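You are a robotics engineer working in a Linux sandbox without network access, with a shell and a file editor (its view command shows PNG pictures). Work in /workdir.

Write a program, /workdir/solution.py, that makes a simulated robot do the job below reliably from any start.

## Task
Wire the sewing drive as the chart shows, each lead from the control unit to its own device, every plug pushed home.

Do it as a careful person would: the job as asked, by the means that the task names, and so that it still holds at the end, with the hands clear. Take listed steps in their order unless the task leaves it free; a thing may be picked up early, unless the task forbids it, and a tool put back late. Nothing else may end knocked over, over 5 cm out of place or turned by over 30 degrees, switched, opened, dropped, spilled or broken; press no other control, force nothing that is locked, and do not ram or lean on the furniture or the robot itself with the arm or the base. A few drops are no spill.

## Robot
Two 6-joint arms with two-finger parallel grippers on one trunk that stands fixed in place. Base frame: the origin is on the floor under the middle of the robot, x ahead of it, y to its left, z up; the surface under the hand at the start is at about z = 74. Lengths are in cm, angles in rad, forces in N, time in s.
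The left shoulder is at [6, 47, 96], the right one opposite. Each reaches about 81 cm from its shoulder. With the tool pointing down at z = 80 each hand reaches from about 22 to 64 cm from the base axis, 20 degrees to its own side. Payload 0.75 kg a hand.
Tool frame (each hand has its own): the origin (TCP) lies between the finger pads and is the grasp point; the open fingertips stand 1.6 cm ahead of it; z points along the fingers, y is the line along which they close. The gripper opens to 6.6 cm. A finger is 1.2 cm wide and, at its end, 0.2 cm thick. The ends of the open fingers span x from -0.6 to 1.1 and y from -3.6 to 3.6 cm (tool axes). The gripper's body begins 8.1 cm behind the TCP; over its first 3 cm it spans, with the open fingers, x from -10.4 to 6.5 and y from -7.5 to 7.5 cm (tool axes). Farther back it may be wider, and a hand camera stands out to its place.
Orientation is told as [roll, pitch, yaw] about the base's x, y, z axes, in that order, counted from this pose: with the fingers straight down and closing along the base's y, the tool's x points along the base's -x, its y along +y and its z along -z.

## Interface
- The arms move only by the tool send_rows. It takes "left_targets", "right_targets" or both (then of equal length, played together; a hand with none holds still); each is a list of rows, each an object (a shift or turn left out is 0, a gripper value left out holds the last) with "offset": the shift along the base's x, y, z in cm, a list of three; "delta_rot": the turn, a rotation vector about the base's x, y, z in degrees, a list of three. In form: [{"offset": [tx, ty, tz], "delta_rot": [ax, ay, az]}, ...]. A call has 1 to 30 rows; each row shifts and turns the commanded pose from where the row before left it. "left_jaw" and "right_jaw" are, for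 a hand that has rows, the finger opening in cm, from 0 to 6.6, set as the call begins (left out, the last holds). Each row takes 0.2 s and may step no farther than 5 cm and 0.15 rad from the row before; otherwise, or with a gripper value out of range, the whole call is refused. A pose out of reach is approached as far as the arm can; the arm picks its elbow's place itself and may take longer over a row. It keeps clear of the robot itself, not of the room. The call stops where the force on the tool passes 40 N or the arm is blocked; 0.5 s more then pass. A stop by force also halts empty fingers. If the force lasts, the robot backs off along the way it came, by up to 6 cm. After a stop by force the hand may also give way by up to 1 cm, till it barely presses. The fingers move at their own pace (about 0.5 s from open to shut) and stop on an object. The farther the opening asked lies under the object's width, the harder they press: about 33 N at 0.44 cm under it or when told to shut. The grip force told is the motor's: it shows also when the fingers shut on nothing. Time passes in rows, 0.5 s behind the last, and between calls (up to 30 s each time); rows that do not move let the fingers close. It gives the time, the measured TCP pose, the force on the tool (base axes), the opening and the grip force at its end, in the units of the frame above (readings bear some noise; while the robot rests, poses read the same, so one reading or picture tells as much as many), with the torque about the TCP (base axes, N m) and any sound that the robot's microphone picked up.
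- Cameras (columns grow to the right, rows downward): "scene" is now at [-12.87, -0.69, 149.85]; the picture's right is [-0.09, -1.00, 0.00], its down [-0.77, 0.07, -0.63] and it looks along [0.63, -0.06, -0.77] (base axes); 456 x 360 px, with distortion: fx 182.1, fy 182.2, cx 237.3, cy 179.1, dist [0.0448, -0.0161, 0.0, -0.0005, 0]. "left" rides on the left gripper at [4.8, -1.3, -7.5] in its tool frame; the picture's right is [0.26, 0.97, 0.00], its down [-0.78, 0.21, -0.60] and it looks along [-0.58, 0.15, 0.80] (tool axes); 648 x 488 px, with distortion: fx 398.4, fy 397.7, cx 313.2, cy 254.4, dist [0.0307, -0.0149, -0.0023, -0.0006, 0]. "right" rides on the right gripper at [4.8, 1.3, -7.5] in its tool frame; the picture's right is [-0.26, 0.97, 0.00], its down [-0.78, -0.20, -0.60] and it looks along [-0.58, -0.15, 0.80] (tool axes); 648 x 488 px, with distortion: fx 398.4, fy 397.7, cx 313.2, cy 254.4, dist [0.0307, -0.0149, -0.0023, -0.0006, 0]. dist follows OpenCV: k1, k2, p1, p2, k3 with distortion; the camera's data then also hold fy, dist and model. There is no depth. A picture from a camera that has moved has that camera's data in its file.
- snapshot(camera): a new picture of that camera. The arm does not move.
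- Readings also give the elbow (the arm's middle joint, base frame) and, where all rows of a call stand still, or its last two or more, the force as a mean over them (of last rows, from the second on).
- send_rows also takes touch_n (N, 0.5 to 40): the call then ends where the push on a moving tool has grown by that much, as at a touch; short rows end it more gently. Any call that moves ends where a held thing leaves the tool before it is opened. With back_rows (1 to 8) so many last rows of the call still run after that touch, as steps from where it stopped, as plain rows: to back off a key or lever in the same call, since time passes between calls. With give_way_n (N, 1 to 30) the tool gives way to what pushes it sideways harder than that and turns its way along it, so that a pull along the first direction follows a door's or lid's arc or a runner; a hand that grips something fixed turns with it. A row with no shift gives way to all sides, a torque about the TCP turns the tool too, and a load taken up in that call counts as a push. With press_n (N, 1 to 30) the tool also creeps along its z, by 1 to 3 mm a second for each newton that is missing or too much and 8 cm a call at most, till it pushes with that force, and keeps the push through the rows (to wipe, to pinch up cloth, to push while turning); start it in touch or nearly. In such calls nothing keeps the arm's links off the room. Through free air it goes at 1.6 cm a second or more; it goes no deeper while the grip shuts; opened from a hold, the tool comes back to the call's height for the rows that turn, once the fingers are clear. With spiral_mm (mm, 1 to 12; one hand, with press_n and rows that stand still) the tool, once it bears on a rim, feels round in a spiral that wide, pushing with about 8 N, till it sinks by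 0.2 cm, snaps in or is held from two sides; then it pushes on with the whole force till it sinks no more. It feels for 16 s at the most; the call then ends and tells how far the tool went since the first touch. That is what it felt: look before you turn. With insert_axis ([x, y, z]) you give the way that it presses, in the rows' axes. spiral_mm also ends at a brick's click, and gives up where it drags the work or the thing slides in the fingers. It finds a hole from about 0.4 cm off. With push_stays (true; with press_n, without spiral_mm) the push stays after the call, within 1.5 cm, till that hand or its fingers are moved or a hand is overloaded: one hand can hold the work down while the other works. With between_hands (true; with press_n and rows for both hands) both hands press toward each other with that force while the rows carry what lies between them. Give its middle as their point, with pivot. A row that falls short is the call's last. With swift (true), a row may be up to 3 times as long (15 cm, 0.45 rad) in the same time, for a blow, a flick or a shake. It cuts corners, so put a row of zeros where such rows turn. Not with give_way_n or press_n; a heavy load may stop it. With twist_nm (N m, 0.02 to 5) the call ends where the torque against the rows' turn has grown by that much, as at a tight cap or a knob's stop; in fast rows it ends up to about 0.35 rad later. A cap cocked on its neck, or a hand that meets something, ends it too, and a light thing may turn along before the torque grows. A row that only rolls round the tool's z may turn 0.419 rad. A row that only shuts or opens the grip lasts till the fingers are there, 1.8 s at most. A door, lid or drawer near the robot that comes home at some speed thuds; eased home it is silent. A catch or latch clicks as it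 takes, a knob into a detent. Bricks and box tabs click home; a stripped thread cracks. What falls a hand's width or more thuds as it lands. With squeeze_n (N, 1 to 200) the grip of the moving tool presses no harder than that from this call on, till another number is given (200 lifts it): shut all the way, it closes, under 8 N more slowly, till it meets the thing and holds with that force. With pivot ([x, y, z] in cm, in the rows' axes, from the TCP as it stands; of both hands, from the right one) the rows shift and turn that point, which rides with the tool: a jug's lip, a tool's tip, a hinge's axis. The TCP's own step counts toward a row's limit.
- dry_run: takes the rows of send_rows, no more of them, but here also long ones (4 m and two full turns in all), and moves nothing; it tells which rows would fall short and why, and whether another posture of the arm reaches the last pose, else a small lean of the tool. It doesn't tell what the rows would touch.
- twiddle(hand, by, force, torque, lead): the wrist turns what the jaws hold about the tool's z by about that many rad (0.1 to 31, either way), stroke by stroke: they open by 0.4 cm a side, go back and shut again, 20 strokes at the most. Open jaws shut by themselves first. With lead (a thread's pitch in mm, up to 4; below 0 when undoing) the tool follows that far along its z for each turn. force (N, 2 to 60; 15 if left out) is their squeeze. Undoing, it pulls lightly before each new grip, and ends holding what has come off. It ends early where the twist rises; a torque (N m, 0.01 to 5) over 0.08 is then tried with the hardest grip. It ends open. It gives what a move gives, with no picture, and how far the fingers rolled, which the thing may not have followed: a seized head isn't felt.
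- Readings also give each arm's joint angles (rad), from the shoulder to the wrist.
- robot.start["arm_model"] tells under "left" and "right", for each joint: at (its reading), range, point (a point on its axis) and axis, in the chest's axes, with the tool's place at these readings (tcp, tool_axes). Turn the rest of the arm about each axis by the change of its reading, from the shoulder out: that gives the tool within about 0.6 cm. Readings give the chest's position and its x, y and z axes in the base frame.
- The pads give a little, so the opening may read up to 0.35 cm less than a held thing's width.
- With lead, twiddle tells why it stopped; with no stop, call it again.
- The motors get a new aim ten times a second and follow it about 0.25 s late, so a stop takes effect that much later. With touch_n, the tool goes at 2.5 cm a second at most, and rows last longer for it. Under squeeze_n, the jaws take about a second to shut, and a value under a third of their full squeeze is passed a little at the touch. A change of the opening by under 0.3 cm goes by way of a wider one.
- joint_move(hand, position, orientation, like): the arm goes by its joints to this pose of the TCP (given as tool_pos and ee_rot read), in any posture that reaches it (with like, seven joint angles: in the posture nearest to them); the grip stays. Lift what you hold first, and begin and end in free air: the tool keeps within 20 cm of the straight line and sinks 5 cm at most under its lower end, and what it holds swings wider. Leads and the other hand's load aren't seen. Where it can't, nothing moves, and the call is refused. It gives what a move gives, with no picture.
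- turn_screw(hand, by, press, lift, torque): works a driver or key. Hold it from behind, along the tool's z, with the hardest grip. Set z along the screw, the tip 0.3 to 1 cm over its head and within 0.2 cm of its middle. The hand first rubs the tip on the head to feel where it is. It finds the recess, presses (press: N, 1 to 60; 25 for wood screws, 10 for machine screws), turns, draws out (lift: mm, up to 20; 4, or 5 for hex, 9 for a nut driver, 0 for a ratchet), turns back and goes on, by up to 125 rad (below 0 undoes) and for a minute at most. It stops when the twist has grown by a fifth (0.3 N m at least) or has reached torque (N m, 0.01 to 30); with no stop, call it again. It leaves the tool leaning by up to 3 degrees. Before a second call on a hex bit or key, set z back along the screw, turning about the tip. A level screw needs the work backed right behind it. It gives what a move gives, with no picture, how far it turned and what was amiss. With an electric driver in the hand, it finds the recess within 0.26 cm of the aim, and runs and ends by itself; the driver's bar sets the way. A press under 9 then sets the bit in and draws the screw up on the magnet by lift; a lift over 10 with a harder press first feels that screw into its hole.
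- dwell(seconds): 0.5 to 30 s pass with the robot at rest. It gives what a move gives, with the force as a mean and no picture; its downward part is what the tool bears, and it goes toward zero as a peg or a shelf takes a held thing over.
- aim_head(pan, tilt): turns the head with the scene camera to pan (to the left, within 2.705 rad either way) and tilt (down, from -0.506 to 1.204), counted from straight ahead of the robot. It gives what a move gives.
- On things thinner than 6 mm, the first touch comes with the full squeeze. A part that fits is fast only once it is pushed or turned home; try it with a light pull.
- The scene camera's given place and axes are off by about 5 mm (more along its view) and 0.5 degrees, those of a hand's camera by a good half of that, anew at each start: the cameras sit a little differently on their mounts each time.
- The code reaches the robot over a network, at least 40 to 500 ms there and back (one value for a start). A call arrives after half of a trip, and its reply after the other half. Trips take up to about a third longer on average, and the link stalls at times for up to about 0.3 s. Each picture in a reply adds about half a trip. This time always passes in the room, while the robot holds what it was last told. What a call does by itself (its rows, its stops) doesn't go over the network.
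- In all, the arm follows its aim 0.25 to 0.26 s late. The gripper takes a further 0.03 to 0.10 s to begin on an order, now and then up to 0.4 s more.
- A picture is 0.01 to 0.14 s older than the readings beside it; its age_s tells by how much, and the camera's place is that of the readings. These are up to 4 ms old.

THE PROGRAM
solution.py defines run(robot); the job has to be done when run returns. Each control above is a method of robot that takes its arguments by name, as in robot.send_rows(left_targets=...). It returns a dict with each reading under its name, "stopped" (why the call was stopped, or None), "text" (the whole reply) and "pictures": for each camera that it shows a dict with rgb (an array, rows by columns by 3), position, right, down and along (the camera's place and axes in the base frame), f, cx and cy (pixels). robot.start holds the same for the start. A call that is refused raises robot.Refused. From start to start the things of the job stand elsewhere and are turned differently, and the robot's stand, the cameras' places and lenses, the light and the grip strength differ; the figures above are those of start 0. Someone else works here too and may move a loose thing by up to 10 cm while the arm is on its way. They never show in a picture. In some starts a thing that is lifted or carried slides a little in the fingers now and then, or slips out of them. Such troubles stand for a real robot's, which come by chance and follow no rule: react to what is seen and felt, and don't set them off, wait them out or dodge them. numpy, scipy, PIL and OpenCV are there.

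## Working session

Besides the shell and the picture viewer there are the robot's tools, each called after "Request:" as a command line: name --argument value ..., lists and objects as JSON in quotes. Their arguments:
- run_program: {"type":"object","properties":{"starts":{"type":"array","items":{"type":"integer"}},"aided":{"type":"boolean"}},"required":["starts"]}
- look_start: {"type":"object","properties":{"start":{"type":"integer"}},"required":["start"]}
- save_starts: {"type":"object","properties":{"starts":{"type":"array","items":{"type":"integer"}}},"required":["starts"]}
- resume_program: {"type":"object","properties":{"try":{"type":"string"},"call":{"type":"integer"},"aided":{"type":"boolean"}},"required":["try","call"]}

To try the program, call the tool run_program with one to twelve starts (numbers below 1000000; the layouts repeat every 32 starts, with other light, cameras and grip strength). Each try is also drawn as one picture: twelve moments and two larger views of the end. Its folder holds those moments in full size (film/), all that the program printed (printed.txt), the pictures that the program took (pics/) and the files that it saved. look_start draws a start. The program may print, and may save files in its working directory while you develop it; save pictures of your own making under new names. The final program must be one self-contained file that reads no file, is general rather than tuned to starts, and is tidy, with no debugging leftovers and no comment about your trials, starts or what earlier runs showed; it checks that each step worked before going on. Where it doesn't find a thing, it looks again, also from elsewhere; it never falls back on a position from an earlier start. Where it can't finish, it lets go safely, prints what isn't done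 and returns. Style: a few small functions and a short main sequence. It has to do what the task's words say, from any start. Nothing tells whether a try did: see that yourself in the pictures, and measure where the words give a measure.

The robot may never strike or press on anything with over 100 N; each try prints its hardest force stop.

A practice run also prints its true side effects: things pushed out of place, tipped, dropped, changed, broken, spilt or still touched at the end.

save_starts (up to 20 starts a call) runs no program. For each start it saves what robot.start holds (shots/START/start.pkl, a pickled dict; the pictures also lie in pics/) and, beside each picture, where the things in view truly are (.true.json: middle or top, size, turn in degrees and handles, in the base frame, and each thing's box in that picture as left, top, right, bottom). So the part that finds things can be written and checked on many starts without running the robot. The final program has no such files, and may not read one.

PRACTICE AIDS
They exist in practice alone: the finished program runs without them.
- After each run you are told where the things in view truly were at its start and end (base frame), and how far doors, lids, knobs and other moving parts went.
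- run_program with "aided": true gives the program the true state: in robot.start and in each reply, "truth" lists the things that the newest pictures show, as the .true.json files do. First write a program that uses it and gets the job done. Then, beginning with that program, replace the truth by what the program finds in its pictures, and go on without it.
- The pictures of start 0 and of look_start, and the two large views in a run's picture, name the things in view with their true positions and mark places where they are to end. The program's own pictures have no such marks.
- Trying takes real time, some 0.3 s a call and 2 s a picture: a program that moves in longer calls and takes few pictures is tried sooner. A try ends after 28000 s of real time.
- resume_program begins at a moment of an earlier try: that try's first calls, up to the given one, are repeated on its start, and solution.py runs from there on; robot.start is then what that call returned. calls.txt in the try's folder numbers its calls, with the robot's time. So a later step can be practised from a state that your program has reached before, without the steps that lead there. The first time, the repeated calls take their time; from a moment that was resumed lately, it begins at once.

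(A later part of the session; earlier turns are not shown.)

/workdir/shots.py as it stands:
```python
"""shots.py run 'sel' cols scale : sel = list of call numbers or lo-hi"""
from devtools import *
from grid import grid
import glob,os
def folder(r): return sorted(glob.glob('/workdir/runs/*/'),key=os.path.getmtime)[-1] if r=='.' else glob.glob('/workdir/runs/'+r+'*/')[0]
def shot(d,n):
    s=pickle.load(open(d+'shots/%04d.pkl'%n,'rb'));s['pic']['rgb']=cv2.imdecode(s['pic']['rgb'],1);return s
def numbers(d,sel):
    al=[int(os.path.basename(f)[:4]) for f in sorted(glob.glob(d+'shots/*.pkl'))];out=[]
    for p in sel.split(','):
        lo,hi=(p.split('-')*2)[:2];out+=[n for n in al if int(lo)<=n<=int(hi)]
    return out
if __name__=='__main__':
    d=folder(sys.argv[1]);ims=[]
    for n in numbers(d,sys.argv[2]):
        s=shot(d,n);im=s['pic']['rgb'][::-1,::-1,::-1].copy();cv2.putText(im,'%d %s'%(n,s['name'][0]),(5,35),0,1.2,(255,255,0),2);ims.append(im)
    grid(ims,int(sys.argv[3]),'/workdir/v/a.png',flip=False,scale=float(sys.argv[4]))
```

```bash
cd /workdir && cat src/e_table.py src/ce_plugs.py
```

```text
# ---------------------------------------------------------------- what lies on the table

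class Lead:
    """A lead, the sockets that it belongs in (by their y), and those in which its plugs are home."""

    def __init__(self, colour, circuit):
        self.colour, self.circuit, self.shape = colour, circuit, SHAPES[circuit.kind]
        self.sockets, self.home = (circuit.unit_y, circuit.device.y), set()
        self.setbacks = 0   # how often it was handled since one of its plugs last went home
        self.tippings = []   # the ways in which its plugs were tipped over since it last hung free
        self.bent = None   # the pose of a flat plug that a lasting bend in its cable rolls over
        self.landings = []   # where its other plug was laid down after hoisting it

    def empty_sockets(self):
        return [y for y in self.sockets if y not in self.home]

    def place_name(self, y):
        return f"{self.circuit.name} socket of the " + ("control unit" if y == self.circuit.unit_y else "device")


def home_pose(y, roll=0.0):
    return pose((-BODY_END, y, SOCKET_Z), turn(roll * X))


def heading(plugs):
    return np.arctan2(plugs[..., 1, 0], plugs[..., 0, 0])


def upright(plug):
    """The frame at a plug with its x along the plug and its z straight up."""
    return pose(plug[:3, 3], turn(heading(plug) * Z))


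def roll_of(plug, shape):
    """How far a plug is rolled from lying flat, up to a quarter turn either way."""
    return 0.0 if shape.round else wrap(2 * np.arctan2(plug[2, 1], plug[2, 2])) / 2


def axis_height(shape, roll):
    return shape.half_width * abs(np.sin(roll)) + shape.half_height * abs(np.cos(roll))


def plug_in_socket(view, lead, y):
    """The plug that sticks in a socket, straight or else pulled askew; None if this picture shows none."""
    home, shape = home_pose(y), lead.shape
    if view.project(apply(home, shape.body))[1].mean() < 0.8:
        return None
    seen = fit_plug(view, lead.colour, shape, home, (1.0, 0.08, 0.08, 0.3 if shape.round else 0.05, 0.05, 0.05),
                    [(-out, 0, 0, 0, 0, 0) for out in np.arange(0, shape.tip, 0.6)])
    note('home fit', lead.colour, y, seen.score, gap(seen.pose, home) * [1, 1, 1, 57, 57, 57], truth_gap(seen))
    if seen.score > 0.3 and np.linalg.norm(gap(seen.pose, home)[1:3]) < 0.5:
        return seen
    askew = [home @ pose(BODY_END * X, turn(np.array(tilt))) @ pose(-(BODY_END + 0.3) * X)
             for tilt in ((0, 0, 0.25), (0, 0, -0.25), (0, -0.25, 0), (0, 0.25, 0))]
    seen = max((fit_plug(view, lead.colour, shape, T, (0.4, 0.2, 0.2, 0.1, 0.12, 0.12)) for T in askew), key=lambda p: p.score)
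    note('askew fit', lead.colour, y, seen.score, gap(seen.pose, home) * [1, 1, 1, 57, 57, 57], truth_gap(seen))
    return seen if seen.score > 0.6 and seen.pose[2, 3] > SOCKET_Z - 0.7 else None


def whole(shape):
    """Corners of a plug's parts: its body, its boot and its tip."""
    return [shape.body, BOOT, rod((BODY_END, 0.35), (BODY_END + shape.tip, 0.35))]


def cells_of(points):
    return np.round((points[..., :2] - TABLE_CORNER) / CELL).astype(np.int32)[..., ::-1]


def covered(image, frames, along, across, step=CELL):
    """The marked area of a map in two strips, on either side of the x axis of a frame or of a stack of them."""
    xs, ys = np.arange(*along, step), np.arange(*across, step)
    xs, ys = [grid.ravel() for grid in np.meshgrid(xs, np.r_[ys, -ys])]
    points = np.swapaxes(frames[..., [0, 1, 3]] @ np.array([xs, ys, np.ones_like(xs)]), -1, -2)
    values = View.sample(image, cells_of(points).reshape(-1, len(xs), 2))
    return values.sum(1).reshape(frames.shape[:-2]) * step ** 2


class Table:
    """The loose plugs and the cables on the table, as the newest pictures have them."""

    def __init__(self, leads):
        self.leads = leads
        self.cables = {colour: np.zeros(TABLE_GRID.shape[:2], bool) for colour in COLOURS}
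        self.plugs = []
        self.disturb()

    def disturb(self):
        """From now on, nothing counts as freshly seen."""
        self.fresh, self.seen = [], np.zeros(TABLE_GRID.shape[:2], np.float32)

    def is_fresh(self, plug):
        return any(plug is p for p in self.fresh)

    def forget(self, plug):
        self.plugs = [p for p in self.plugs if p is not plug]

    def lose(self, lead):
        self.plugs = [p for p in self.plugs if p.colour != lead.colour]

    def trust(self, plug):
        self.plugs.append(plug)
        self.fresh.append(plug)

    def loose(self, lead):
        return [p for p in self.plugs if p.colour == lead.colour]

    def shows_cable(self, lead, place):
        return (np.linalg.norm(TABLE_GRID[self.cables[lead.colour]][:, :2] - place, axis=1) < 10).sum() > 20

    def update(self, view):
        eye, camera = view.camera[:3, 3], inverse(view.camera)
        for lead in self.leads.values():
            for y in lead.home:
                view.hide(apply(camera @ home_pose(y), np.r_[lead.shape.body, BOOT]), 3)
        rays = eye - TABLE_GRID
        pixels, known = view.project(TABLE_GRID)
        known &= (TABLE_GRID[..., 0] < -0.4) & (np.hypot(rays[..., 0], rays[..., 1]) < 1.5 * rays[..., 2])
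        shares = {colour: view.sample(view.shares[colour], pixels) for colour in COLOURS}
        shares["white"] *= (TABLE_GRID[..., 0] > TABLE_EDGE_X + 0.8) & (np.abs(TABLE_GRID[..., 1]) < 60)
        anything = np.max(list(shares.values()), axis=0)
        for colour, lead in self.leads.items():
            share = shares[colour]
            if lead.empty_sockets():
                found = detect_plugs(share, known & (anything < share + 0.5), colour, lead.shape, eye)
                self.merge(lead, found, known)
                for plug, part in product(found, (1.08 * lead.shape.body, BOOT)):
                    cv2.fillConvexPoly(share, cells_of(shadow(apply(plug.pose, part), eye)), 0)
            self.cables[colour][known] = share[known] > 0.6
        for plug in self.plugs:   # a metal tip looks like white cable
            tip = rod((BODY_END, 0.6), (BODY_END + self.leads[plug.colour].shape.tip + 0.3, 0.6))
            cv2.fillConvexPoly(self.cables["white"].view(np.uint8), cells_of(shadow(apply(plug.pose, tip), eye)), 0)
        self.seen[known] = 1

    def merge(self, lead, found, known):
        """Takes a picture's plugs of one lead in place of those that it should have shown."""
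        def in_sight(plug):
            columns, rows = cells_of(apply(plug.pose, 1.3 * lead.shape.body)).T
            return known[np.clip(rows, 0, len(known) - 1), np.clip(columns, 0, known.shape[1] - 1)].all()

        old = [p for p in self.loose(lead)
               if not in_sight(p) or (self.is_fresh(p) and any(apart(p.pose, f.pose) < 1.5 for f in found))]
        self.fresh += found
        kept = []
        for plug in sorted(found + old, key=lambda p: -p.score - 0.25 * self.is_fresh(p)):
            if all(apart(plug.pose, p.pose) > 1.5 for p in kept):
                kept.append(plug)
        self.lose(lead)
        self.plugs += kept[:len(lead.empty_sockets())]

    def crowd(self, but):
        """Maps of the cables and of the loose plugs, without this one plug or this whole lead.

        A finished lead counts more, since its loop stands above the table and can be pulled out.
        """
        cables = np.max([self.cables[c] * np.float32(1 if lead.empty_sockets() else 1.5)
                         for c, lead in self.leads.items() if lead is not but], axis=0)
        plugs = np.zeros_like(cables)
        for plug in self.plugs:
            lead = self.leads[plug.colour]
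            for part in whole(lead.shape) if plug is not but and lead is not but else ():
                cv2.fillConvexPoly(plugs, cv2.convexHull(cells_of(apply(plug.pose, part))), 1)
        return cables, plugs


# ---------------------------------------------------------------- plugs

COLOURS = ("yellow", "red", "green", "blue", "white")
# A plug's frame lies in the middle of its body, x toward its tip.
BODY_END = 1.5
Shape = namedtuple("Shape", "half_width half_height tip round body")
Plug = namedtuple("Plug", "colour pose score")


def rod(*rings, sides=8):
    """Corners of a body along x; each ring is its place and its half width across the flats."""
    angles = (np.arange(sides) + 0.5) * 2 * np.pi / sides
    return np.array([(x, r * np.cos(a), r * np.sin(a)) for x, flats in rings
                     for r in [flats / np.cos(np.pi / sides)] for a in angles])


def rounded_block(half, radius):
    corners = np.array(list(product((-1, 1), repeat=3))) * (np.array(half) - radius)
    bulges = radius * unit(np.array([d for d in product((-1.0, 0.0, 1.0), repeat=3) if any(d)]))
    points = (corners[:, None] + bulges).reshape(-1, 3)
    return points[ConvexHull(points).vertices]


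ROUND_BODY = rod((-1.49, 0.7), (-1.45, 0.74), (1.45, 0.74), (1.49, 0.7))
FLAT_BODY = rounded_block((1.495, 0.993, 0.7), 0.2)
BOOT = rod((-BODY_END, 0.425), (-2.47, 0.285), sides=16)
SHAPES = {"jack": Shape(0.75, 0.75, 3.0, True, ROUND_BODY), "barrel": Shape(0.75, 0.75, 0.95, True, ROUND_BODY),
          "flat": Shape(1.0, 0.7, 0.9, False, FLAT_BODY), "square": Shape(1.0, 0.7, 1.3, False, FLAT_BODY)}

CELL = 0.15
TABLE_CORNER = np.array([TABLE_EDGE_X - 6, -75.0])
TABLE_GRID = np.dstack([*np.meshgrid(np.arange(TABLE_CORNER[0], 6, CELL), np.arange(TABLE_CORNER[1], 75, CELL),
                                     indexing="ij")])
TABLE_GRID = np.dstack([TABLE_GRID, np.full(TABLE_GRID.shape[:2], 0.6)])


def wood_colour(view):
    """The table's colour in this picture, or None where too little of it shows."""
    grid = TABLE_GRID[::6, ::6]
    pixels, shown = view.project(grid)
    colours = view.sample(view.rgb, pixels)[shown & (grid[..., 0] < -1)].astype(float)
    red, green, blue = colours.T
    colours = colours[(red > 1.1 * green) & (red < 1.6 * green) & (blue > 0.4 * green) & (blue < 0.85 * green)]
    return np.median(colours, axis=0) if len(colours) > 100 else None


def colour_shares(rgb, wood):
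    """How surely each pixel has each lead's colour, judged against the table's colour."""
    red, green, blue = np.moveaxis((cv2.GaussianBlur(rgb.astype(np.float32), (0, 0), 0.8) + 3) / np.float32(wood + 3), -1, 0)
    u, v = np.log(red / green), np.log(blue / green)
    lit = ramp(np.maximum(np.maximum(red, green), 0.7 * blue), 0.22, 0.32)
    return {"yellow": lit * ramp(-v, 0.22, 0.42) * ramp(np.abs(u + 0.04), 0.3, 0.2),
            "red": lit * ramp(u, 0.16, 0.34),
            "green": lit * ramp(-u - 0.66 * v, 0.18, 0.34) * ramp(-u, 0.2, 0.35),
            "blue": lit * ramp(v, 0.52, 0.66),
            "white": ramp(v, 0.17, 0.28) * ramp(v, 0.62, 0.52) * ramp(np.abs(u + 0.66 * v), 0.2, 0.12)
            * ramp(blue, 0.9, 1.2)}


def shadow(corners, eye):
    """The outline that a convex body covers on the table's grid, seen from eye."""
    flat = eye[:2] + (corners[:, :2] - eye[:2]) * (eye[2] - TABLE_GRID[0, 0, 2]) / (eye[2] - corners[:, 2:])
    return cv2.convexHull(flat.astype(np.float32))[:, 0]


def plug_template(shape, lying, eye, half=26):
    """Weights round a plug that lies like this: positive on it, negative next to it."""
    def mask(corners):
        image = np.zeros((2 * half + 1, 2 * half + 1), np.uint8)
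        outline_ = (shadow(apply(lying, corners), eye) - lying[:2, 3]) / CELL + half
        return cv2.fillConvexPoly(image, np.round(16 * outline_[:, ::-1]).astype(np.int32), 1, shift=4)
    body, boot = mask(shape.body * 0.95), mask(BOOT * [1, 0.8, 0.8])
    cable = mask(rod((-2.4, 0.3), (-3.4, 0.6)))
    ring = cv2.dilate(body | boot, cv2.getStructuringElement(cv2.MORPH_ELLIPSE, (7, 7)))
    weights = np.where(body, 1, np.where(boot, 2, -1.0 * ring * (1 - cable))).astype(np.float32)
    return weights / np.abs(weights).sum()


def match_plug(signal, cell, shape, eye, reach=10, half=26):
    """The best way for a plug to lie near this cell of the table's grid, and its score."""
    patch = cv2.getRectSubPix(signal, (2 * (reach + half) + 1,) * 2, (float(cell[1]), float(cell[0])))
    postures = [(0, shape.half_height, 0)] + ([] if shape.round else [(np.pi / 2, shape.half_width, 0.06)])
    best = (-1, None)
    for (roll, height, doubt), yaw in product(postures, np.arange(36) * np.pi / 18):
        lying = pose(TABLE_GRID[cell] * [1, 1, 0] + height * Z, turn(yaw * Z) @ turn(roll * X))
        scores = cv2.matchTemplate(patch, plug_template(shape, lying, eye, half), cv2.TM_CCORR) - doubt
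        if scores.max() > best[0]:
            off = CELL * (np.array(np.unravel_index(scores.argmax(), scores.shape)) - reach)
            best = (scores.max(), shifted(lying, (*off, 0)))
    return best


def detect_plugs(share, known, colour, shape, eye):
    """Plugs in one colour's share of the table's grid."""
    signal = ((2 * share - 1) * known).astype(np.float32)
    thickness = cv2.distanceTransform(cv2.morphologyEx((signal > 0).astype(np.uint8), cv2.MORPH_CLOSE, np.ones((2, 2))),
                                      cv2.DIST_L2, 5) * CELL
    thickness[thickness > 2] = 0
    plugs = []
    for _ in range(6):
        cell = np.unravel_index(thickness.argmax(), thickness.shape)
        if thickness[cell] < 0.5:
            break
        score, lying = match_plug(signal, cell, shape, eye)
        cv2.circle(thickness, (int(cell[1]), int(cell[0])), 7, 0, -1)
        if score > 0.45 and all(np.linalg.norm(lying[:3, 3] - p.pose[:3, 3]) > 1.3 for p in plugs):
            plugs.append(Plug(colour, lying, score))
            covered = np.round((shadow(apply(lying, shape.body), eye) - TABLE_CORNER) / CELL).astype(np.int32)[:, ::-1]
            cv2.fillConvexPoly(thickness, covered, 0)
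            cv2.fillConvexPoly(signal, covered, 0)
    return plugs


def silhouette(corners, eye):
    """Edge points round a convex body as seen from eye."""
    ahead = unit(corners.mean(0) - eye)
    across = unit(np.cross(ahead, np.eye(3)[np.abs(ahead).argmin()]))
    rays = corners - eye
    flat = np.c_[rays @ across, rays @ np.cross(ahead, across)] / (rays @ ahead)[:, None]
    rim = corners[cv2.convexHull(np.float32(1000 * flat), returnPoints=False)[:, 0]]
    sides = np.roll(rim, 1, axis=0) - rim
    counts = (np.linalg.norm(sides, axis=1) / 0.1).astype(int)
    side = np.repeat(np.arange(len(rim)), counts)
    share = (np.arange(len(side)) - (np.cumsum(counts) - counts)[side] + 0.5) / counts[side]
    places = rim[side] + share[:, None] * sides[side]
    return np.c_[places, unit(sides[side]), unit(corners.mean(0) - places), np.full(len(side), 0.01)]


def behind(planes, points, eye):
    """Whether the ray from eye to each point meets the convex body with these faces."""
    start, speed = planes[:, :3] @ eye + planes[:, 3], (points - eye) @ planes[:, :3].T
    meets = -start / np.where(np.abs(speed) < 1e-9, 1e-9, speed)
    return np.where(speed < 0, meets, 0).max(1) < np.minimum(np.where(speed >= 0, meets, 9).min(1), 0.995)


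def plug_edges(view, shape, camera):
    """A plug's outline in its own frame, less what the fingers hide."""
    eye = camera[:3, 3]
    body, boot = silhouette(shape.body, eye), silhouette(BOOT, eye)
    body = body[~behind(BOOT_FACES, eye + 2 * (body[:, :3] - eye), eye)]
    boot = boot[~behind(ConvexHull(1.05 * shape.body).equations, eye + 2 * (boot[:, :3] - eye), eye) & (np.abs(boot[:, 3]) > 0.5)]
    edges = np.r_[body, boot]
    in_tool = view.mount @ inverse(camera)
    for side, faces in product((1, -1), FINGER_FACES):
        points = apply(in_tool, np.r_[[eye], edges[:, :3]]) * [1, side, 1] - (view.opening / 2 + 0.08) * Y
        edges = edges[~behind(faces, points[1:], points[0])]
    return edges


BOOT_FACES = ConvexHull(rod((-BODY_END, 0.5), (-4, 0.4))).equations
FINGER_FACES = [ConvexHull(part).equations for part in FINGER]


def fit_plug(view, colour, shape, expected, spread, tries=((0,) * 6,)):
    """The plug's pose on the bench from its outline, with the share of that outline that was seen.

    spread tells how far the pose may be off and tries where else to start, both in the plug's axes.
    """
    inward = slopes_of(cv2.GaussianBlur(view.shares[colour], (0, 0), 2))
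    contrast = np.sqrt((slopes_of(cv2.GaussianBlur(view.rgb.astype(np.float32), (0, 0), 0.9)) ** 2).sum((2, 3)))
    steepness = np.hypot(inward[..., 0], inward[..., 1])
    slopes = np.dstack([inward * (contrast * ramp(steepness, 0.03, 0.08) / (steepness + 1e-6))[..., None], view.slopes[..., 2]])
    camera = inverse(expected) @ view.camera
    lever = np.eye(6)
    lever[:3, 3:] = np.cross(np.eye(3), camera[:3, 3]).T
    stiffness = np.linalg.inv(lever @ np.diag(np.square(spread)) @ lever.T)
    bare = copy(view)
    bare.hidden = np.zeros_like(view.hidden)
    pixel = view.f / np.linalg.norm(camera[:3, 3])
    gates = [max(1.2, pixel * g) for g in (0.3, 0.2, 0.14, 0.1, 0.06, 0.04, 0.03, 0.03)]
    fits = [fit_edges(bare, inverse(nudged(np.eye(4), np.array(start, float))) @ camera, lambda c: plug_edges(view, shape, c),
                      slopes, camera, stiffness, gates) for start in tries]
    camera, _, match = max(fits, key=lambda fit: fit[2].sum() * fit[2].mean())
    return Plug(colour, view.camera @ inverse(camera), match.mean())


def is_reversed(view, plug):
    """Whether the lead's colour goes on beyond the end taken for the tip rather than the one taken for the boot."""
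    beyond = np.linspace(2.0, 2.9, 10)[:, None] * X
    pixels, shown = view.project(apply(plug.pose, [-beyond, beyond]))
    boot, tip = view.sample(view.shares[plug.colour], pixels).mean(1)
    note('      ends', boot, tip, shown[0].mean())
    return shown[0].mean() > 0.7 and tip > boot + 0.6
```

```bash
cd /workdir && cat rng.sh ev.sh && ./rng.sh 027_start34 914 935 220
```

```text
#!/bin/bash
awk -v a=$2 -v b=$3 '$1>=a && $1<=b' runs/$1*/out.txt | cut -c1-${4:-170}
#!/bin/bash
for d in runs/$1*; do echo "== $d"; grep -E "${3:-JOB|TROUBLE|HOME|route|Trace|Error|TEXT}" $d/out.txt | sed -E 's/ lean -?0.0//; s/ +/ /g; s/ PEEK done \[[^]]*\]//; s/spot False //; s/landing False //; s/landing/land/; s/ 0\.[78] yaw/ y/g; s/the (left|right) arm fell short/short/; s/; the commanded pose.*//' | cut -c1-${2:-150}; done
914    look left True (-21.8 36.1 19.1 yaw 178) jump [-0.08  0.02 -0.02 -0.06  0.1  -0.06] rt 2206
916    look left True (-12.6 17.8 17.4 yaw 179) jump [-0.01 -0.02  0.02 -0.01  0.   -0.06] rt 2212
916    plugs [('r', '(-20.7 39.0 1.0 yaw 40)', 0.85), ('r', '(-10.3 20.6 0.7 yaw -100)', 0.81)]
916 JOB left red cost 2.0 grasp 0.3 -0.10 pitch 10  lean 0.0   from (-10.3 20.6 0.7 yaw -100)  spot False landing (-14.5 4.0 0.7 yaw -106) to 22.50
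918    look left False (-10.2 21.0 4.7 yaw 79) jump [-0.04  0.   -0.11  0.15  0.07 -0.1 ] rt 2218
918 propped 0.25 [0.3  0.5  0.35 0.39 0.91 0.29 0.32 0.46 0.32 0.47 0.91 0.25]
918 hover fit 0.91 [ -0.08   0.02   0.99  12.58 -73.01 -21.7 ] roll 71 vs truth [-0.02 -0.07 -0.15] pitch 11.6 yaw -41.2
918       ends 1.00 1.00 1.00
918 TROUBLE replan rolled
920    look left True (-12.1 18.6 17.8 yaw -179) jump [ 0.01  0.02  0.05  0.11  0.21 -0.04] rt 2225
920 CHECKPOINT cpu 246
920    plugs [('r', '(-10.4 20.6 1.5 yaw -102)', 1.0), ('r', '(-20.7 39.2 0.7 yaw 40)', 0.89)]
920 JOB left red cost 17.6 grasp 14.7 -0.10 pitch 28  lean 0.0   from (-20.7 39.2 0.7 yaw 40)  spot False landing (-10.0 22.0 0.7 yaw 93) to 4.20
923    look left False (-20.5 38.8 5.1 yaw -139) jump [ 0.01  0.03  0.    0.06  0.11 -0.19] rt 2232
923 propped 0.39 [0.38 0.43 0.36 0.29 0.25 0.21 0.49 0.28 0.46 0.86 0.83 0.86]
923 hover fit 0.86 [ 0.12 -0.11  0.04 69.57 56.24  0.76] roll 89 vs truth [-0.17  0.12 -0.26] pitch -1.5 yaw 19.2
923       ends 0.31 0.60 0.30
923 TROUBLE replan rolled
925    look left True (-21.8 35.9 18.4 yaw 178) jump [ 0.01 -0.03  0.01 -0.1   0.19 -0.08] rt 2238
925 CHECKPOINT cpu 250
927    look left True (-12.8 17.7 17.3 yaw 179) jump [ 0.02 -0.01 -0.02 -0.09  0.03 -0.03] rt 2246
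927    plugs [('r', '(-20.5 39.0 1.0 yaw 39)', 1.0), ('r', '(-10.3 20.6 0.7 yaw -100)', 0.8)]
927 JOB left red cost 16.0 grasp 14.3 -0.10 pitch 10  lean 0.0   from (-10.3 20.6 0.7 yaw -100)  spot False landing (-14.5 4.0 0.7 yaw -106) to 22.50
929    look left False (-10.1 20.8 4.8 yaw 80) jump [-0.05 -0.04 -0.03  0.14  0.05 -0.03] rt 2252
929 propped 0.30 [0.32 0.5  0.34 0.4  0.84 0.31 0.27 0.44 0.35 0.48 0.81 0.28]
929 hover fit 0.84 [ -0.12  -0.17   0.72  10.   -72.12 -19.64] roll 70 vs truth [-0.25 -0.23 -0.32] pitch 8.8 yaw -42.4
929       ends 1.00 1.00 1.00
929 TROUBLE replan rolled
931    look left True (-12.0 18.4 17.7 yaw -179) jump [-0.02  0.02 -0.   -0.01  0.06 -0.11] rt 2259
931 CHECKPOINT cpu 258
931    plugs [('r', '(-10.4 20.4 1.3 yaw -103)', 1.0), ('r', '(-20.7 39.2 0.7 yaw 40)', 0.83)]
931 JOB left red cost 17.6 grasp 14.7 -0.10 pitch 28  lean 0.0   from (-20.7 39.2 0.7 yaw 40)  spot False landing (-10.0 22.0 0.7 yaw 93) to 4.20
934    look left False (-20.6 38.9 5.1 yaw -139) jump [ 0.05  0.06  0.02  0.05  0.06 -0.21] rt 2265
934 propped 0.39 [0.38 0.44 0.36 0.28 0.25 0.21 0.21 0.28 0.21 0.86 0.8  0.83]
934 hover fit 0.86 [ 0.14 -0.1   0.03 69.81 55.89  1.06] roll 89 vs truth [-0.19  0.14 -0.27] pitch -2.0 yaw 19.2
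934       ends 0.30 0.59 0.30
934 TROUBLE replan rolled
```

```bash
cd /workdir && ./ev.sh 027_start34 200 | head -75 | cut -c1-200
```

```text
== runs/027_start34
39 JOB left red cost 9.8 grasp 0.4 -0.10 pitch 28 back from (-10.6 -9.1 y 109) spot (-12.0 8.6 y -120) land (-12.0 42.0 y 61) to None
60 JOB left green cost 12.6 grasp 0.1 -0.10 pitch 20 back from (-18.7 38.3 y 70) spot (-12.0 2.6 y 59) land (-19.0 22.0 y 81) to None
86 JOB right green cost 3.2 grasp 0.1 -0.10 pitch 28 from (-13.0 3.9 y 29) land (-17.0 -32.0 y -77) to -4.20
135 HOME green -4.20 r(-12.0 8.7 1.7 y-133 t53) g(-16.0 -33.4 0.7 y-86 t90) g(-0.5 -4.2 3.2 y0 t90)
137 JOB right green cost 0.3 grasp 0.1 -0.10 pitch 20 from (-16.0 -32.5 y -90) to -30.50
178 HOME green -30.50 r(-12.0 8.7 1.7 y-133 t53) g(-0.5 -30.5 3.2 y-1 t91) g(-0.5 -4.2 3.2 y-1 t90)
183 JOB left blue cost 21.7 grasp 2.1 -0.55 pitch 40 from (-5.5 15.3 y -69) land (-17.0 12.0 y 95) to 0.00
226 HOME blue 0.00 r(-11.5 8.4 1.7 y-118 t53) b(-16.7 15.1 0.7 y-105 t88) b(-1.4 0.0 3.3 y-1 t88)
228 JOB right blue cost 8.8 grasp 7.6 -0.95 pitch 40 crossed from (-16.8 15.0 y 80) to -20.00
277 JOB right blue cost 6.2 grasp 2.9 0.90 pitch 20 lean -0.2 tip -0.8 from (-2.5 -19.8 1.0 yaw 29) roll -90 spot (-2.5 -19.8 0.6 yaw 29) to None
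277 route 24 0.02
290 JOB right blue cost 11.7 grasp 8.3 0.35 pitch 20 lean -0.2 tip -0.8 from (-2.4 -19.8 1.0 yaw 29) roll -90 spot (-2.4 -19.8 0.6 yaw 29) to None
290 route 24 0.05
303 JOB right blue cost 4.4 grasp 4.1 -0.10 pitch 20 from (-2.4 -19.6 y 40) to -20.00
305 TROUBLE replan rolled
307 JOB left blue cost 0.3 grasp 0.3 -0.10 pitch 35 from (-1.5 0.0 3.2 yaw 0) spot (-12.0 0.0 y 29) to None
326 TEXT heard: pop
336 JOB left red cost 1.2 grasp 0.3 -0.10 pitch 35 from (-8.1 36.8 y 70) land (-12.0 32.0 y 96) to 4.20
379 HOME red 4.20 r(-1.6 4.2 3.2 y179 t89)
383 JOB left red cost 0.3 grasp 0.3 -0.10 pitch 10 from (-11.1 24.8 y 40) to 22.50
385 TROUBLE replan rolled
387 JOB left red cost 3.9 grasp 0.6 -0.10 pitch 20 tip 0.8 from (-11.3 24.4 1.3 yaw 46) roll 80 spot (-11.3 24.4 0.9 yaw 46) to None
401 JOB left red cost 0.3 grasp 0.3 -0.10 pitch 10 from (-13.3 24.6 y 59) to 22.50
403 TROUBLE replan rolled
405 JOB left red cost 6.5 grasp 3.1 -0.10 pitch -14 tip -0.8 from (-13.3 24.3 1.3 yaw 56) roll 80 spot (-13.3 24.3 0.9 yaw 56) to None
418 JOB left red cost 0.3 grasp 0.3 -0.10 pitch 10 from (-12.4 24.3 y 40) to 22.50
420 TROUBLE replan rolled
422 JOB left red cost 12.6 grasp 9.2 -0.10 pitch 20 lean -0.1 tip 0.8 from (-12.6 24.1 1.3 yaw 39) roll 74 spot (-12.6 24.1 0.9 yaw 39) to None
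435 JOB left red cost 0.3 grasp 0.3 -0.10 pitch 10 from (-15.4 24.3 y 59) to 22.50
437 TROUBLE replan rolled
439 JOB left red cost 0.1 grasp 0.1 -0.10 pitch 20 from (-1.5 4.2 3.2 yaw 0) spot (-9.0 6.2 y -90) to None
454 TEXT heard: pop
463 JOB left red cost 1.5 grasp 0.3 -0.10 pitch 35 from (-15.3 24.6 y 80) land (-17.0 24.0 y 83) to 4.20
465 TROUBLE replan rolled
469 JOB left red cost 12.5 grasp 0.1 -0.10 pitch 20 tip -0.8 from (-15.4 23.8 1.4 yaw 70) roll 79 spot (-15.0 20.5 y -120) land (-17.0 48.0 y 94) to None
492 JOB left red cost 1.5 grasp 0.3 -0.10 pitch 35 from (-13.6 20.1 y -120) land (-17.0 24.0 y 83) to 4.20
495 TROUBLE replan rolled
497 JOB left red cost 17.4 grasp 1.2 -0.10 pitch 20 back lean -0.3 tip -0.8 from (-13.1 20.7 1.2 yaw -125) roll 62 spot (-13.5 20.6 y -120) land (-19.0 40.0 y 77) to None
520 JOB left red cost 1.5 grasp 0.3 -0.10 pitch 35 from (-11.4 20.3 y -120) land (-17.0 24.0 y 83) to 4.20
523 TROUBLE replan rolled
530 JOB right yellow cost 10.1 grasp 0.1 -0.10 pitch 20 from (-9.7 -37.8 y -90) spot (-13.5 4.6 y 59) land (-14.5 -16.0 y -92) to None
555 JOB left yellow cost 1.5 grasp 1.0 -0.55 pitch 0 from (-14.7 4.5 y 40) land (-12.0 10.0 y -96) to 37.00
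603 HOME yellow 37.00 y(-0.6 37.0 3.2 y1 t90) y(-11.8 13.7 0.7 y110 t90) r(-10.5 20.6 1.8 y20 t59)
605 JOB left yellow cost 1.0 grasp 0.3 -0.10 pitch 10 from (-12.1 14.7 y -69) to 8.40
648 HOME yellow 8.40 y(-0.6 8.4 3.2 y-179 t90) r(-10.5 20.6 1.8 y20 t59)
680 JOB left red cost 2.0 grasp 0.3 -0.10 pitch 35 from (-10.3 20.6 y -109) land (-19.0 24.0 y 88) to 4.20
682 TROUBLE replan rolled
689 JOB right white cost 1.9 grasp 0.3 -0.10 pitch 35 from (-17.8 5.7 y 100) land (-17.0 -40.0 y -75) to -8.40
730 HOME white -8.40 r(-10.5 20.6 1.8 y20 t59) w(-23.4 -40.5 0.7 y89 t90) w(-1.7 -8.4 3.2 y-1 t90)
732 JOB right white cost 0.7 grasp 0.1 -0.10 pitch 28 from (-23.4 -40.6 y -90) to -39.50
765 HOME white -39.50 r(-10.5 20.6 1.8 y20 t59) w(-1.6 -39.5 3.2 y179 t90) w(-1.7 -8.4 3.2 y-1 t90)
769 JOB right blue cost 33.2 grasp 2.8 -0.55 pitch 20 tip -0.8 crossed from (-6.4 -17.4 1.0 yaw 59) roll -90 spot (-16.5 -15.5 y 150) land (-12.0 -48.0 y -82) to None
800 JOB right blue cost 21.4 grasp 0.5 -0.10 pitch 20 from (-16.5 -18.0 y 149) land (-19.0 -2.0 y 90) to -20.00
842 HOME blue -20.00 r(-10.5 20.6 1.8 y20 t59) b(-1.5 -19.9 3.1 y179 t92) b(-15.7 -8.2 1.0 y60 t90)
847 JOB right blue cost 15.0 grasp 3.6 -0.10 pitch 20 tip 0.8 from (-15.7 -8.2 1.0 yaw 70) roll -90 spot (-13.5 4.5 y 29) to None
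855 TROUBLE the fingers did not close squarely on the blue plug alone
864 JOB left blue cost 20.0 grasp 7.5 -0.95 pitch 28 back crossed from (-15.7 -7.9 y 80) spot (-13.5 4.5 y 29) to None
879 JOB left blue cost 2.9 grasp 1.0 -0.10 pitch 35 from (-13.2 5.1 y 50) to 0.00
912 HOME blue 0.00 b(-1.5 -20.0 3.1 y179 t91) b(-1.4 0.0 3.1 y0 t91)
916 JOB left red cost 2.0 grasp 0.3 -0.10 pitch 10 from (-10.3 20.6 y -100) land (-14.5 4.0 y -106) to 22.50
918 TROUBLE replan rolled
920 JOB left red cost 17.6 grasp 14.7 -0.10 pitch 28 from (-20.7 39.2 y 40) land (-10.0 22.0 y 93) to 4.20
923 TROUBLE replan rolled
927 JOB left red cost 16.0 grasp 14.3 -0.10 pitch 10 from (-10.3 20.6 y -100) land (-14.5 4.0 y -106) to 22.50
929 TROUBLE replan rolled
931 JOB left red cost 17.6 grasp 14.7 -0.10 pitch 28 from (-20.7 39.2 y 40) land (-10.0 22.0 y 93) to 4.20
934 TROUBLE replan rolled
938 JOB left red cost 16.0 grasp 14.3 -0.10 pitch 10 from (-10.3 20.6 y -100) land (-14.5 4.0 y -106) to 22.50
940 TROUBLE replan rolled
942 JOB left red cost 17.6 grasp 14.7 -0.10 pitch 28 from (-20.7 39.2 y 40) land (-10.0 22.0 y 93) to 4.20
945 TROUBLE replan rolled
949 JOB left red cost 16.0 grasp 14.3 -0.10 pitch 10 from (-10.3 20.6 y -100) land (-14.5 4.0 y -106) to 22.50
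951 TROUBLE replan rolled
953 JOB left red cost 17.6 grasp 14.7 -0.10 pitch 28 from (-20.7 39.2 y 40) land (-10.0 22.0 y 93) to 4.20
```

```bash
cd /workdir && cat mont.py && python mont.py 3 027_start34:916 027_start34:918 027_start34:923 027_start34:914 027_start34:60 027_start34:381 2>&1 | tail -3; ./rng.sh 027_start34 39 62 200 | grep -v "  push\|  pull" | head -50
```

```text
"""mont.py run:n run:n ... -> v/a.png"""
from shots import *
ims=[]
for a in sys.argv[2:]:
    run,n=a.split(':');s=pickle.load(open(folder(run)+'shots/%04d.pkl'%int(n),'rb'))
    im=cv2.imdecode(s['pic']['rgb'],1)[::-1,::-1,::-1].copy();cv2.putText(im,a,(5,25),0,0.8,(255,255,255),2);ims.append(im)
c=int(sys.argv[1])
while len(ims)%c: ims.append(ims[0]*0)
im=np.vstack([np.hstack(ims[i:i+c]) for i in range(0,len(ims),c)])
k=min(1,1500/im.shape[1]);cv2.imwrite('v/a.png',cv2.resize(im,None,fx=k,fy=k,interpolation=cv2.INTER_AREA))
39    look left True (-13.7 39.5 18.4 yaw 179) jump [-0.06  0.03 -0.05 -0.08  0.12 -0.07] rt 113
39    plugs [('y', '(-6.0 -37.9 0.8 yaw -90)', 0.81), ('y', '(-9.7 -37.6 0.8 yaw -90)', 0.76), ('r', '(-10.6 -9.1 0.7 yaw 109)', 0.79), ('r', '(-7.0 -7.9 0.7 yaw 109)', 0.65), ('b', '(-9.1 13.8 0.7 ya
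39 JOB left red cost 9.8 grasp 0.4 -0.10 pitch 28 back lean 0.0   from (-10.6 -9.1 0.7 yaw 109)  spot (-12.0 8.6 0.7 yaw -120) landing (-12.0 42.0 0.7 yaw 61) to None
41    look left True (-11.5 -8.5 3.3 yaw 109) jump [-0.03 -0.05 -0.02  0.    0.06 -0.22] rt 122
41 propped 0.62 [0.63 0.62 0.63 0.42 0.32 0.32 0.47 0.42 0.36 0.35 0.28 0.5 ]
41 hover fit 0.62 [-0.05  0.01 -0.09  0.48  0.64  3.17] roll 0 vs truth [-0.1  -0.04 -0.09] pitch -0.7 yaw 0.2
41       ends 1.00 0.00 1.00
45 down [-0.16  0.21 -0.09  0.32  0.08  0.01]
46 width 1.89
46 hoist ['(-13.2 18.7 43.0 yaw 61) pitch 95', '(-9.8 46.0 48.3 yaw -118) pitch 35', '(-26.2 16.1 28.9 yaw -118) pitch 19'] [0.05 0.39 0.54]
48 PEEK up [  7. -12.  -1.] r(-12.2 19.5 44.5 y-120 t21) r(-9.5 28.3 7.4 y-12 t17)
52 PEEK on [-3.  9. -3.] r(-25.7 16.7 27.8 y-119 t96) r(-10.3 39.9 1.0 y35 t90)
52 put down (-12.0 8.6 0.7 yaw -120)
58    look left True (-13.4 6.2 18.4 yaw 179) jump [ 0.05  0.05  0.01 -0.37  0.25 -0.02] rt 170
60    look left True (-13.5 39.4 18.6 yaw 179) jump [-0.04  0.01 -0.01 -0.04  0.06 -0.04] rt 174
60 CHECKPOINT cpu 32
60    plugs [('y', '(-6.0 -37.9 0.8 yaw -90)', 0.81), ('y', '(-9.7 -37.6 0.8 yaw -90)', 0.76), ('r', '(-8.5 38.9 0.7 yaw 80)', 0.84), ('r', '(-11.8 8.9 0.7 yaw -120)', 0.79), ('b', '(-5.7 15.3 0.7 yaw
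60 JOB left green cost 12.6 grasp 0.1 -0.10 pitch 20 back lean 0.0   from (-18.7 38.3 0.8 yaw 70)  spot (-12.0 2.6 0.8 yaw 59) landing (-19.0 22.0 0.8 yaw 81) to None
62    look left False (-18.9 38.5 4.5 yaw 69) jump [-0.04  0.02 -0.03  0.06  0.01 -0.01] rt 188
62 hover fit 0.86 [-0.11  0.02 -0.22 -0.28 -0.87  1.72] roll 0 vs truth [ 0.01  0.01 -0.17] pitch -0.0 yaw -0.3
62       ends 1.00 0.00 1.00
```

View /workdir/v/a.png

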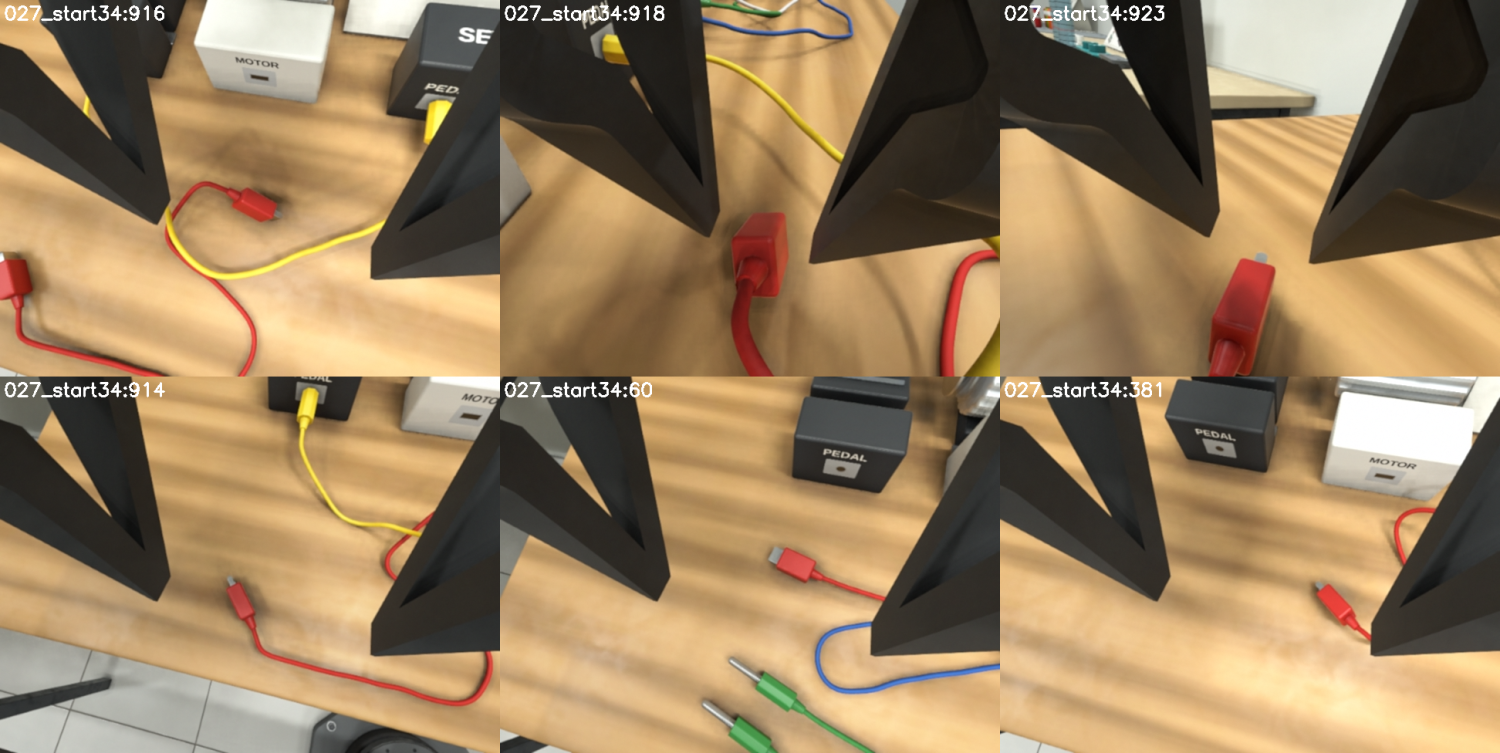

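```bash
cd /workdir && cat t43.py | head -40; python t43.py 2>&1 | tail -70
```

```text
import glob,re,numpy as np
rows=[]
for d in sorted(glob.glob('runs/02[2-6]_start*')):
    jobs=[]
    for l in open(d+'/out.txt'):
        if ' JOB ' in l:
            w=l.split();f=re.search(r'from \(([-\d.]+) ([-\d.]+)',l);s=re.search(r'spot \(([-\d.]+) ([-\d.]+)',l)
            jobs.append(dict(n=w[0],c=w[3][0],at=np.array(f.groups(),float),spot=s and np.array(s.groups(),float),back=' back ' in l,tip=' tip ' in l,along=w[8],roll=None))
        if 'hover fit' in l and jobs:
            m=re.search(r'roll (-?\d+)',l);jobs[-1]['roll']=m and m.group(1)
        m=re.search('PEEK (up|on)',l)
        if m:
            ps=re.findall(jobs[-1]['c']+r'\(([-\d.]+) ([-\d.]+) ([-\d.]+) y(-?\d+) t(\d+)\)',l)
            ps.sort(key=lambda p:-float(p[2]))
            if len(ps)==2: jobs[-1][m.group(1)]=(int(ps[0][4]),int(ps[1][4]))
    for a,b in zip(jobs,jobs[1:]):
        if a['spot'] is not None and 'up' in a and a['c']==b['c']:
            same=np.linalg.norm(a['spot']-b['at'])<12
            rows.append((a['up'][0],'%s:%s %s%s%s %s held %s/%s ->%s d%.0f roll %s hang %s'%(d[5:],a['n'],a['c'],'B'*a['back'],'T'*a['tip'],a['along'],a['up'][0],a.get('on',[0])[0],'same' if same else 'OTHER',np.linalg.norm(a['spot']-b['at']),b['roll'],b.get('up',[0,0])[1])))
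for r in sorted(rows):
    if ' r' in r[1][:22] or ' b' in r[1][:22] or 'OTHER' in r[1]: print(r[1])
026_start2:545 bBT -0.10 held 30/90 ->same d1 roll -13 hang 25
026_start8:385 gB -0.10 held 65/97 ->OTHER d29 roll 0 hang 17
022_start9:488 r -2.35 held 71/85 ->same d0 roll None hang 6
026_start14:527 rB -0.10 held 73/90 ->same d0 roll -48 hang 0
022_start12:429 r -2.35 held 74/77 ->same d2 roll None hang 6
026_start0:490 r -0.10 held 85/82 ->same d1 roll 0 hang 13
022_start7:39 b -0.10 held 88/99 ->same d0 roll None hang 20
024_start7:39 b -0.10 held 89/114 ->same d0 roll 0 hang 27
025_start7:39 b -0.10 held 89/114 ->same d0 roll 0 hang 24
026_start15:882 rT -0.10 held 89/124 ->same d3 roll 0 hang 36
026_start15:481 r -2.35 held 94/93 ->same d1 roll -56 hang 0
026_start6:384 r -0.10 held 95/106 ->same d0 roll 0 hang 6
022_start3:464 r -0.10 held 99/115 ->same d1 roll None hang 1
026_start10:518 r -0.10 held 105/156 ->same d0 roll 0 hang 11
022_start3:46 b -0.10 held 107/90 ->same d2 roll None hang 10
026_start15:1328 rT -0.55 held 119/93 ->OTHER d20 roll 0 hang 28
026_start6:499 g -0.10 held 120/92 ->OTHER d14 roll 0 hang 5
025_start3:48 b -0.10 held 121/133 ->same d3 roll 19 hang 0
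026_start6:128 b -0.10 held 121/134 ->same d1 roll 0 hang 13
022_start11:166 r -0.10 held 122/119 ->same d1 roll None hang 2
022_start7:462 r -0.10 held 123/92 ->same d1 roll None hang 5
024_start3:52 b -0.10 held 123/137 ->same d3 roll 11 hang 3
022_start12:214 b -0.10 held 131/116 ->same d1 roll None hang 8
026_start10:116 b -0.10 held 133/147 ->same d11 roll 2 hang 3
022_start5:220 r -0.10 held 134/134 ->same d0 roll None hang 57
026_start14:113 b -0.10 held 135/105 ->same d11 roll -2 hang 7
026_start2:519 b -2.35 held 135/90 ->same d3 roll -88 hang 9
022_start9:35 b -0.10 held 136/105 ->same d1 roll None hang 1
026_start8:253 r -0.10 held 136/135 ->same d1 roll 1 hang 6
026_start10:141 b -0.10 held 144/133 ->same d7 roll 0 hang 7
024_start5:39 b -0.10 held 147/137 ->same d1 roll 0 hang 8
022_start5:117 b -0.10 held 148/122 ->same d0 roll None hang 2
022_start8:1035 r -0.10 held 148/104 ->OTHER d14 roll None hang 19
025_start5:39 b -0.10 held 150/140 ->same d0 roll -89 hang 3
022_start12:459 r -0.10 held 157/112 ->OTHER d21 roll None hang 16
026_start13:114 r -0.10 held 158/99 ->same d1 roll 0 hang 4
025_start5:64 b -0.10 held 160/100 ->OTHER d12 roll 0 hang 16
026_start0:118 b -0.10 held 160/115 ->same d0 roll -1 hang 16
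025_start5:94 b -0.10 held 165/136 ->same d1 roll 0 hang 10
026_start13:537 b -0.10 held 174/125 ->OTHER d29 roll 0 hang 13
```

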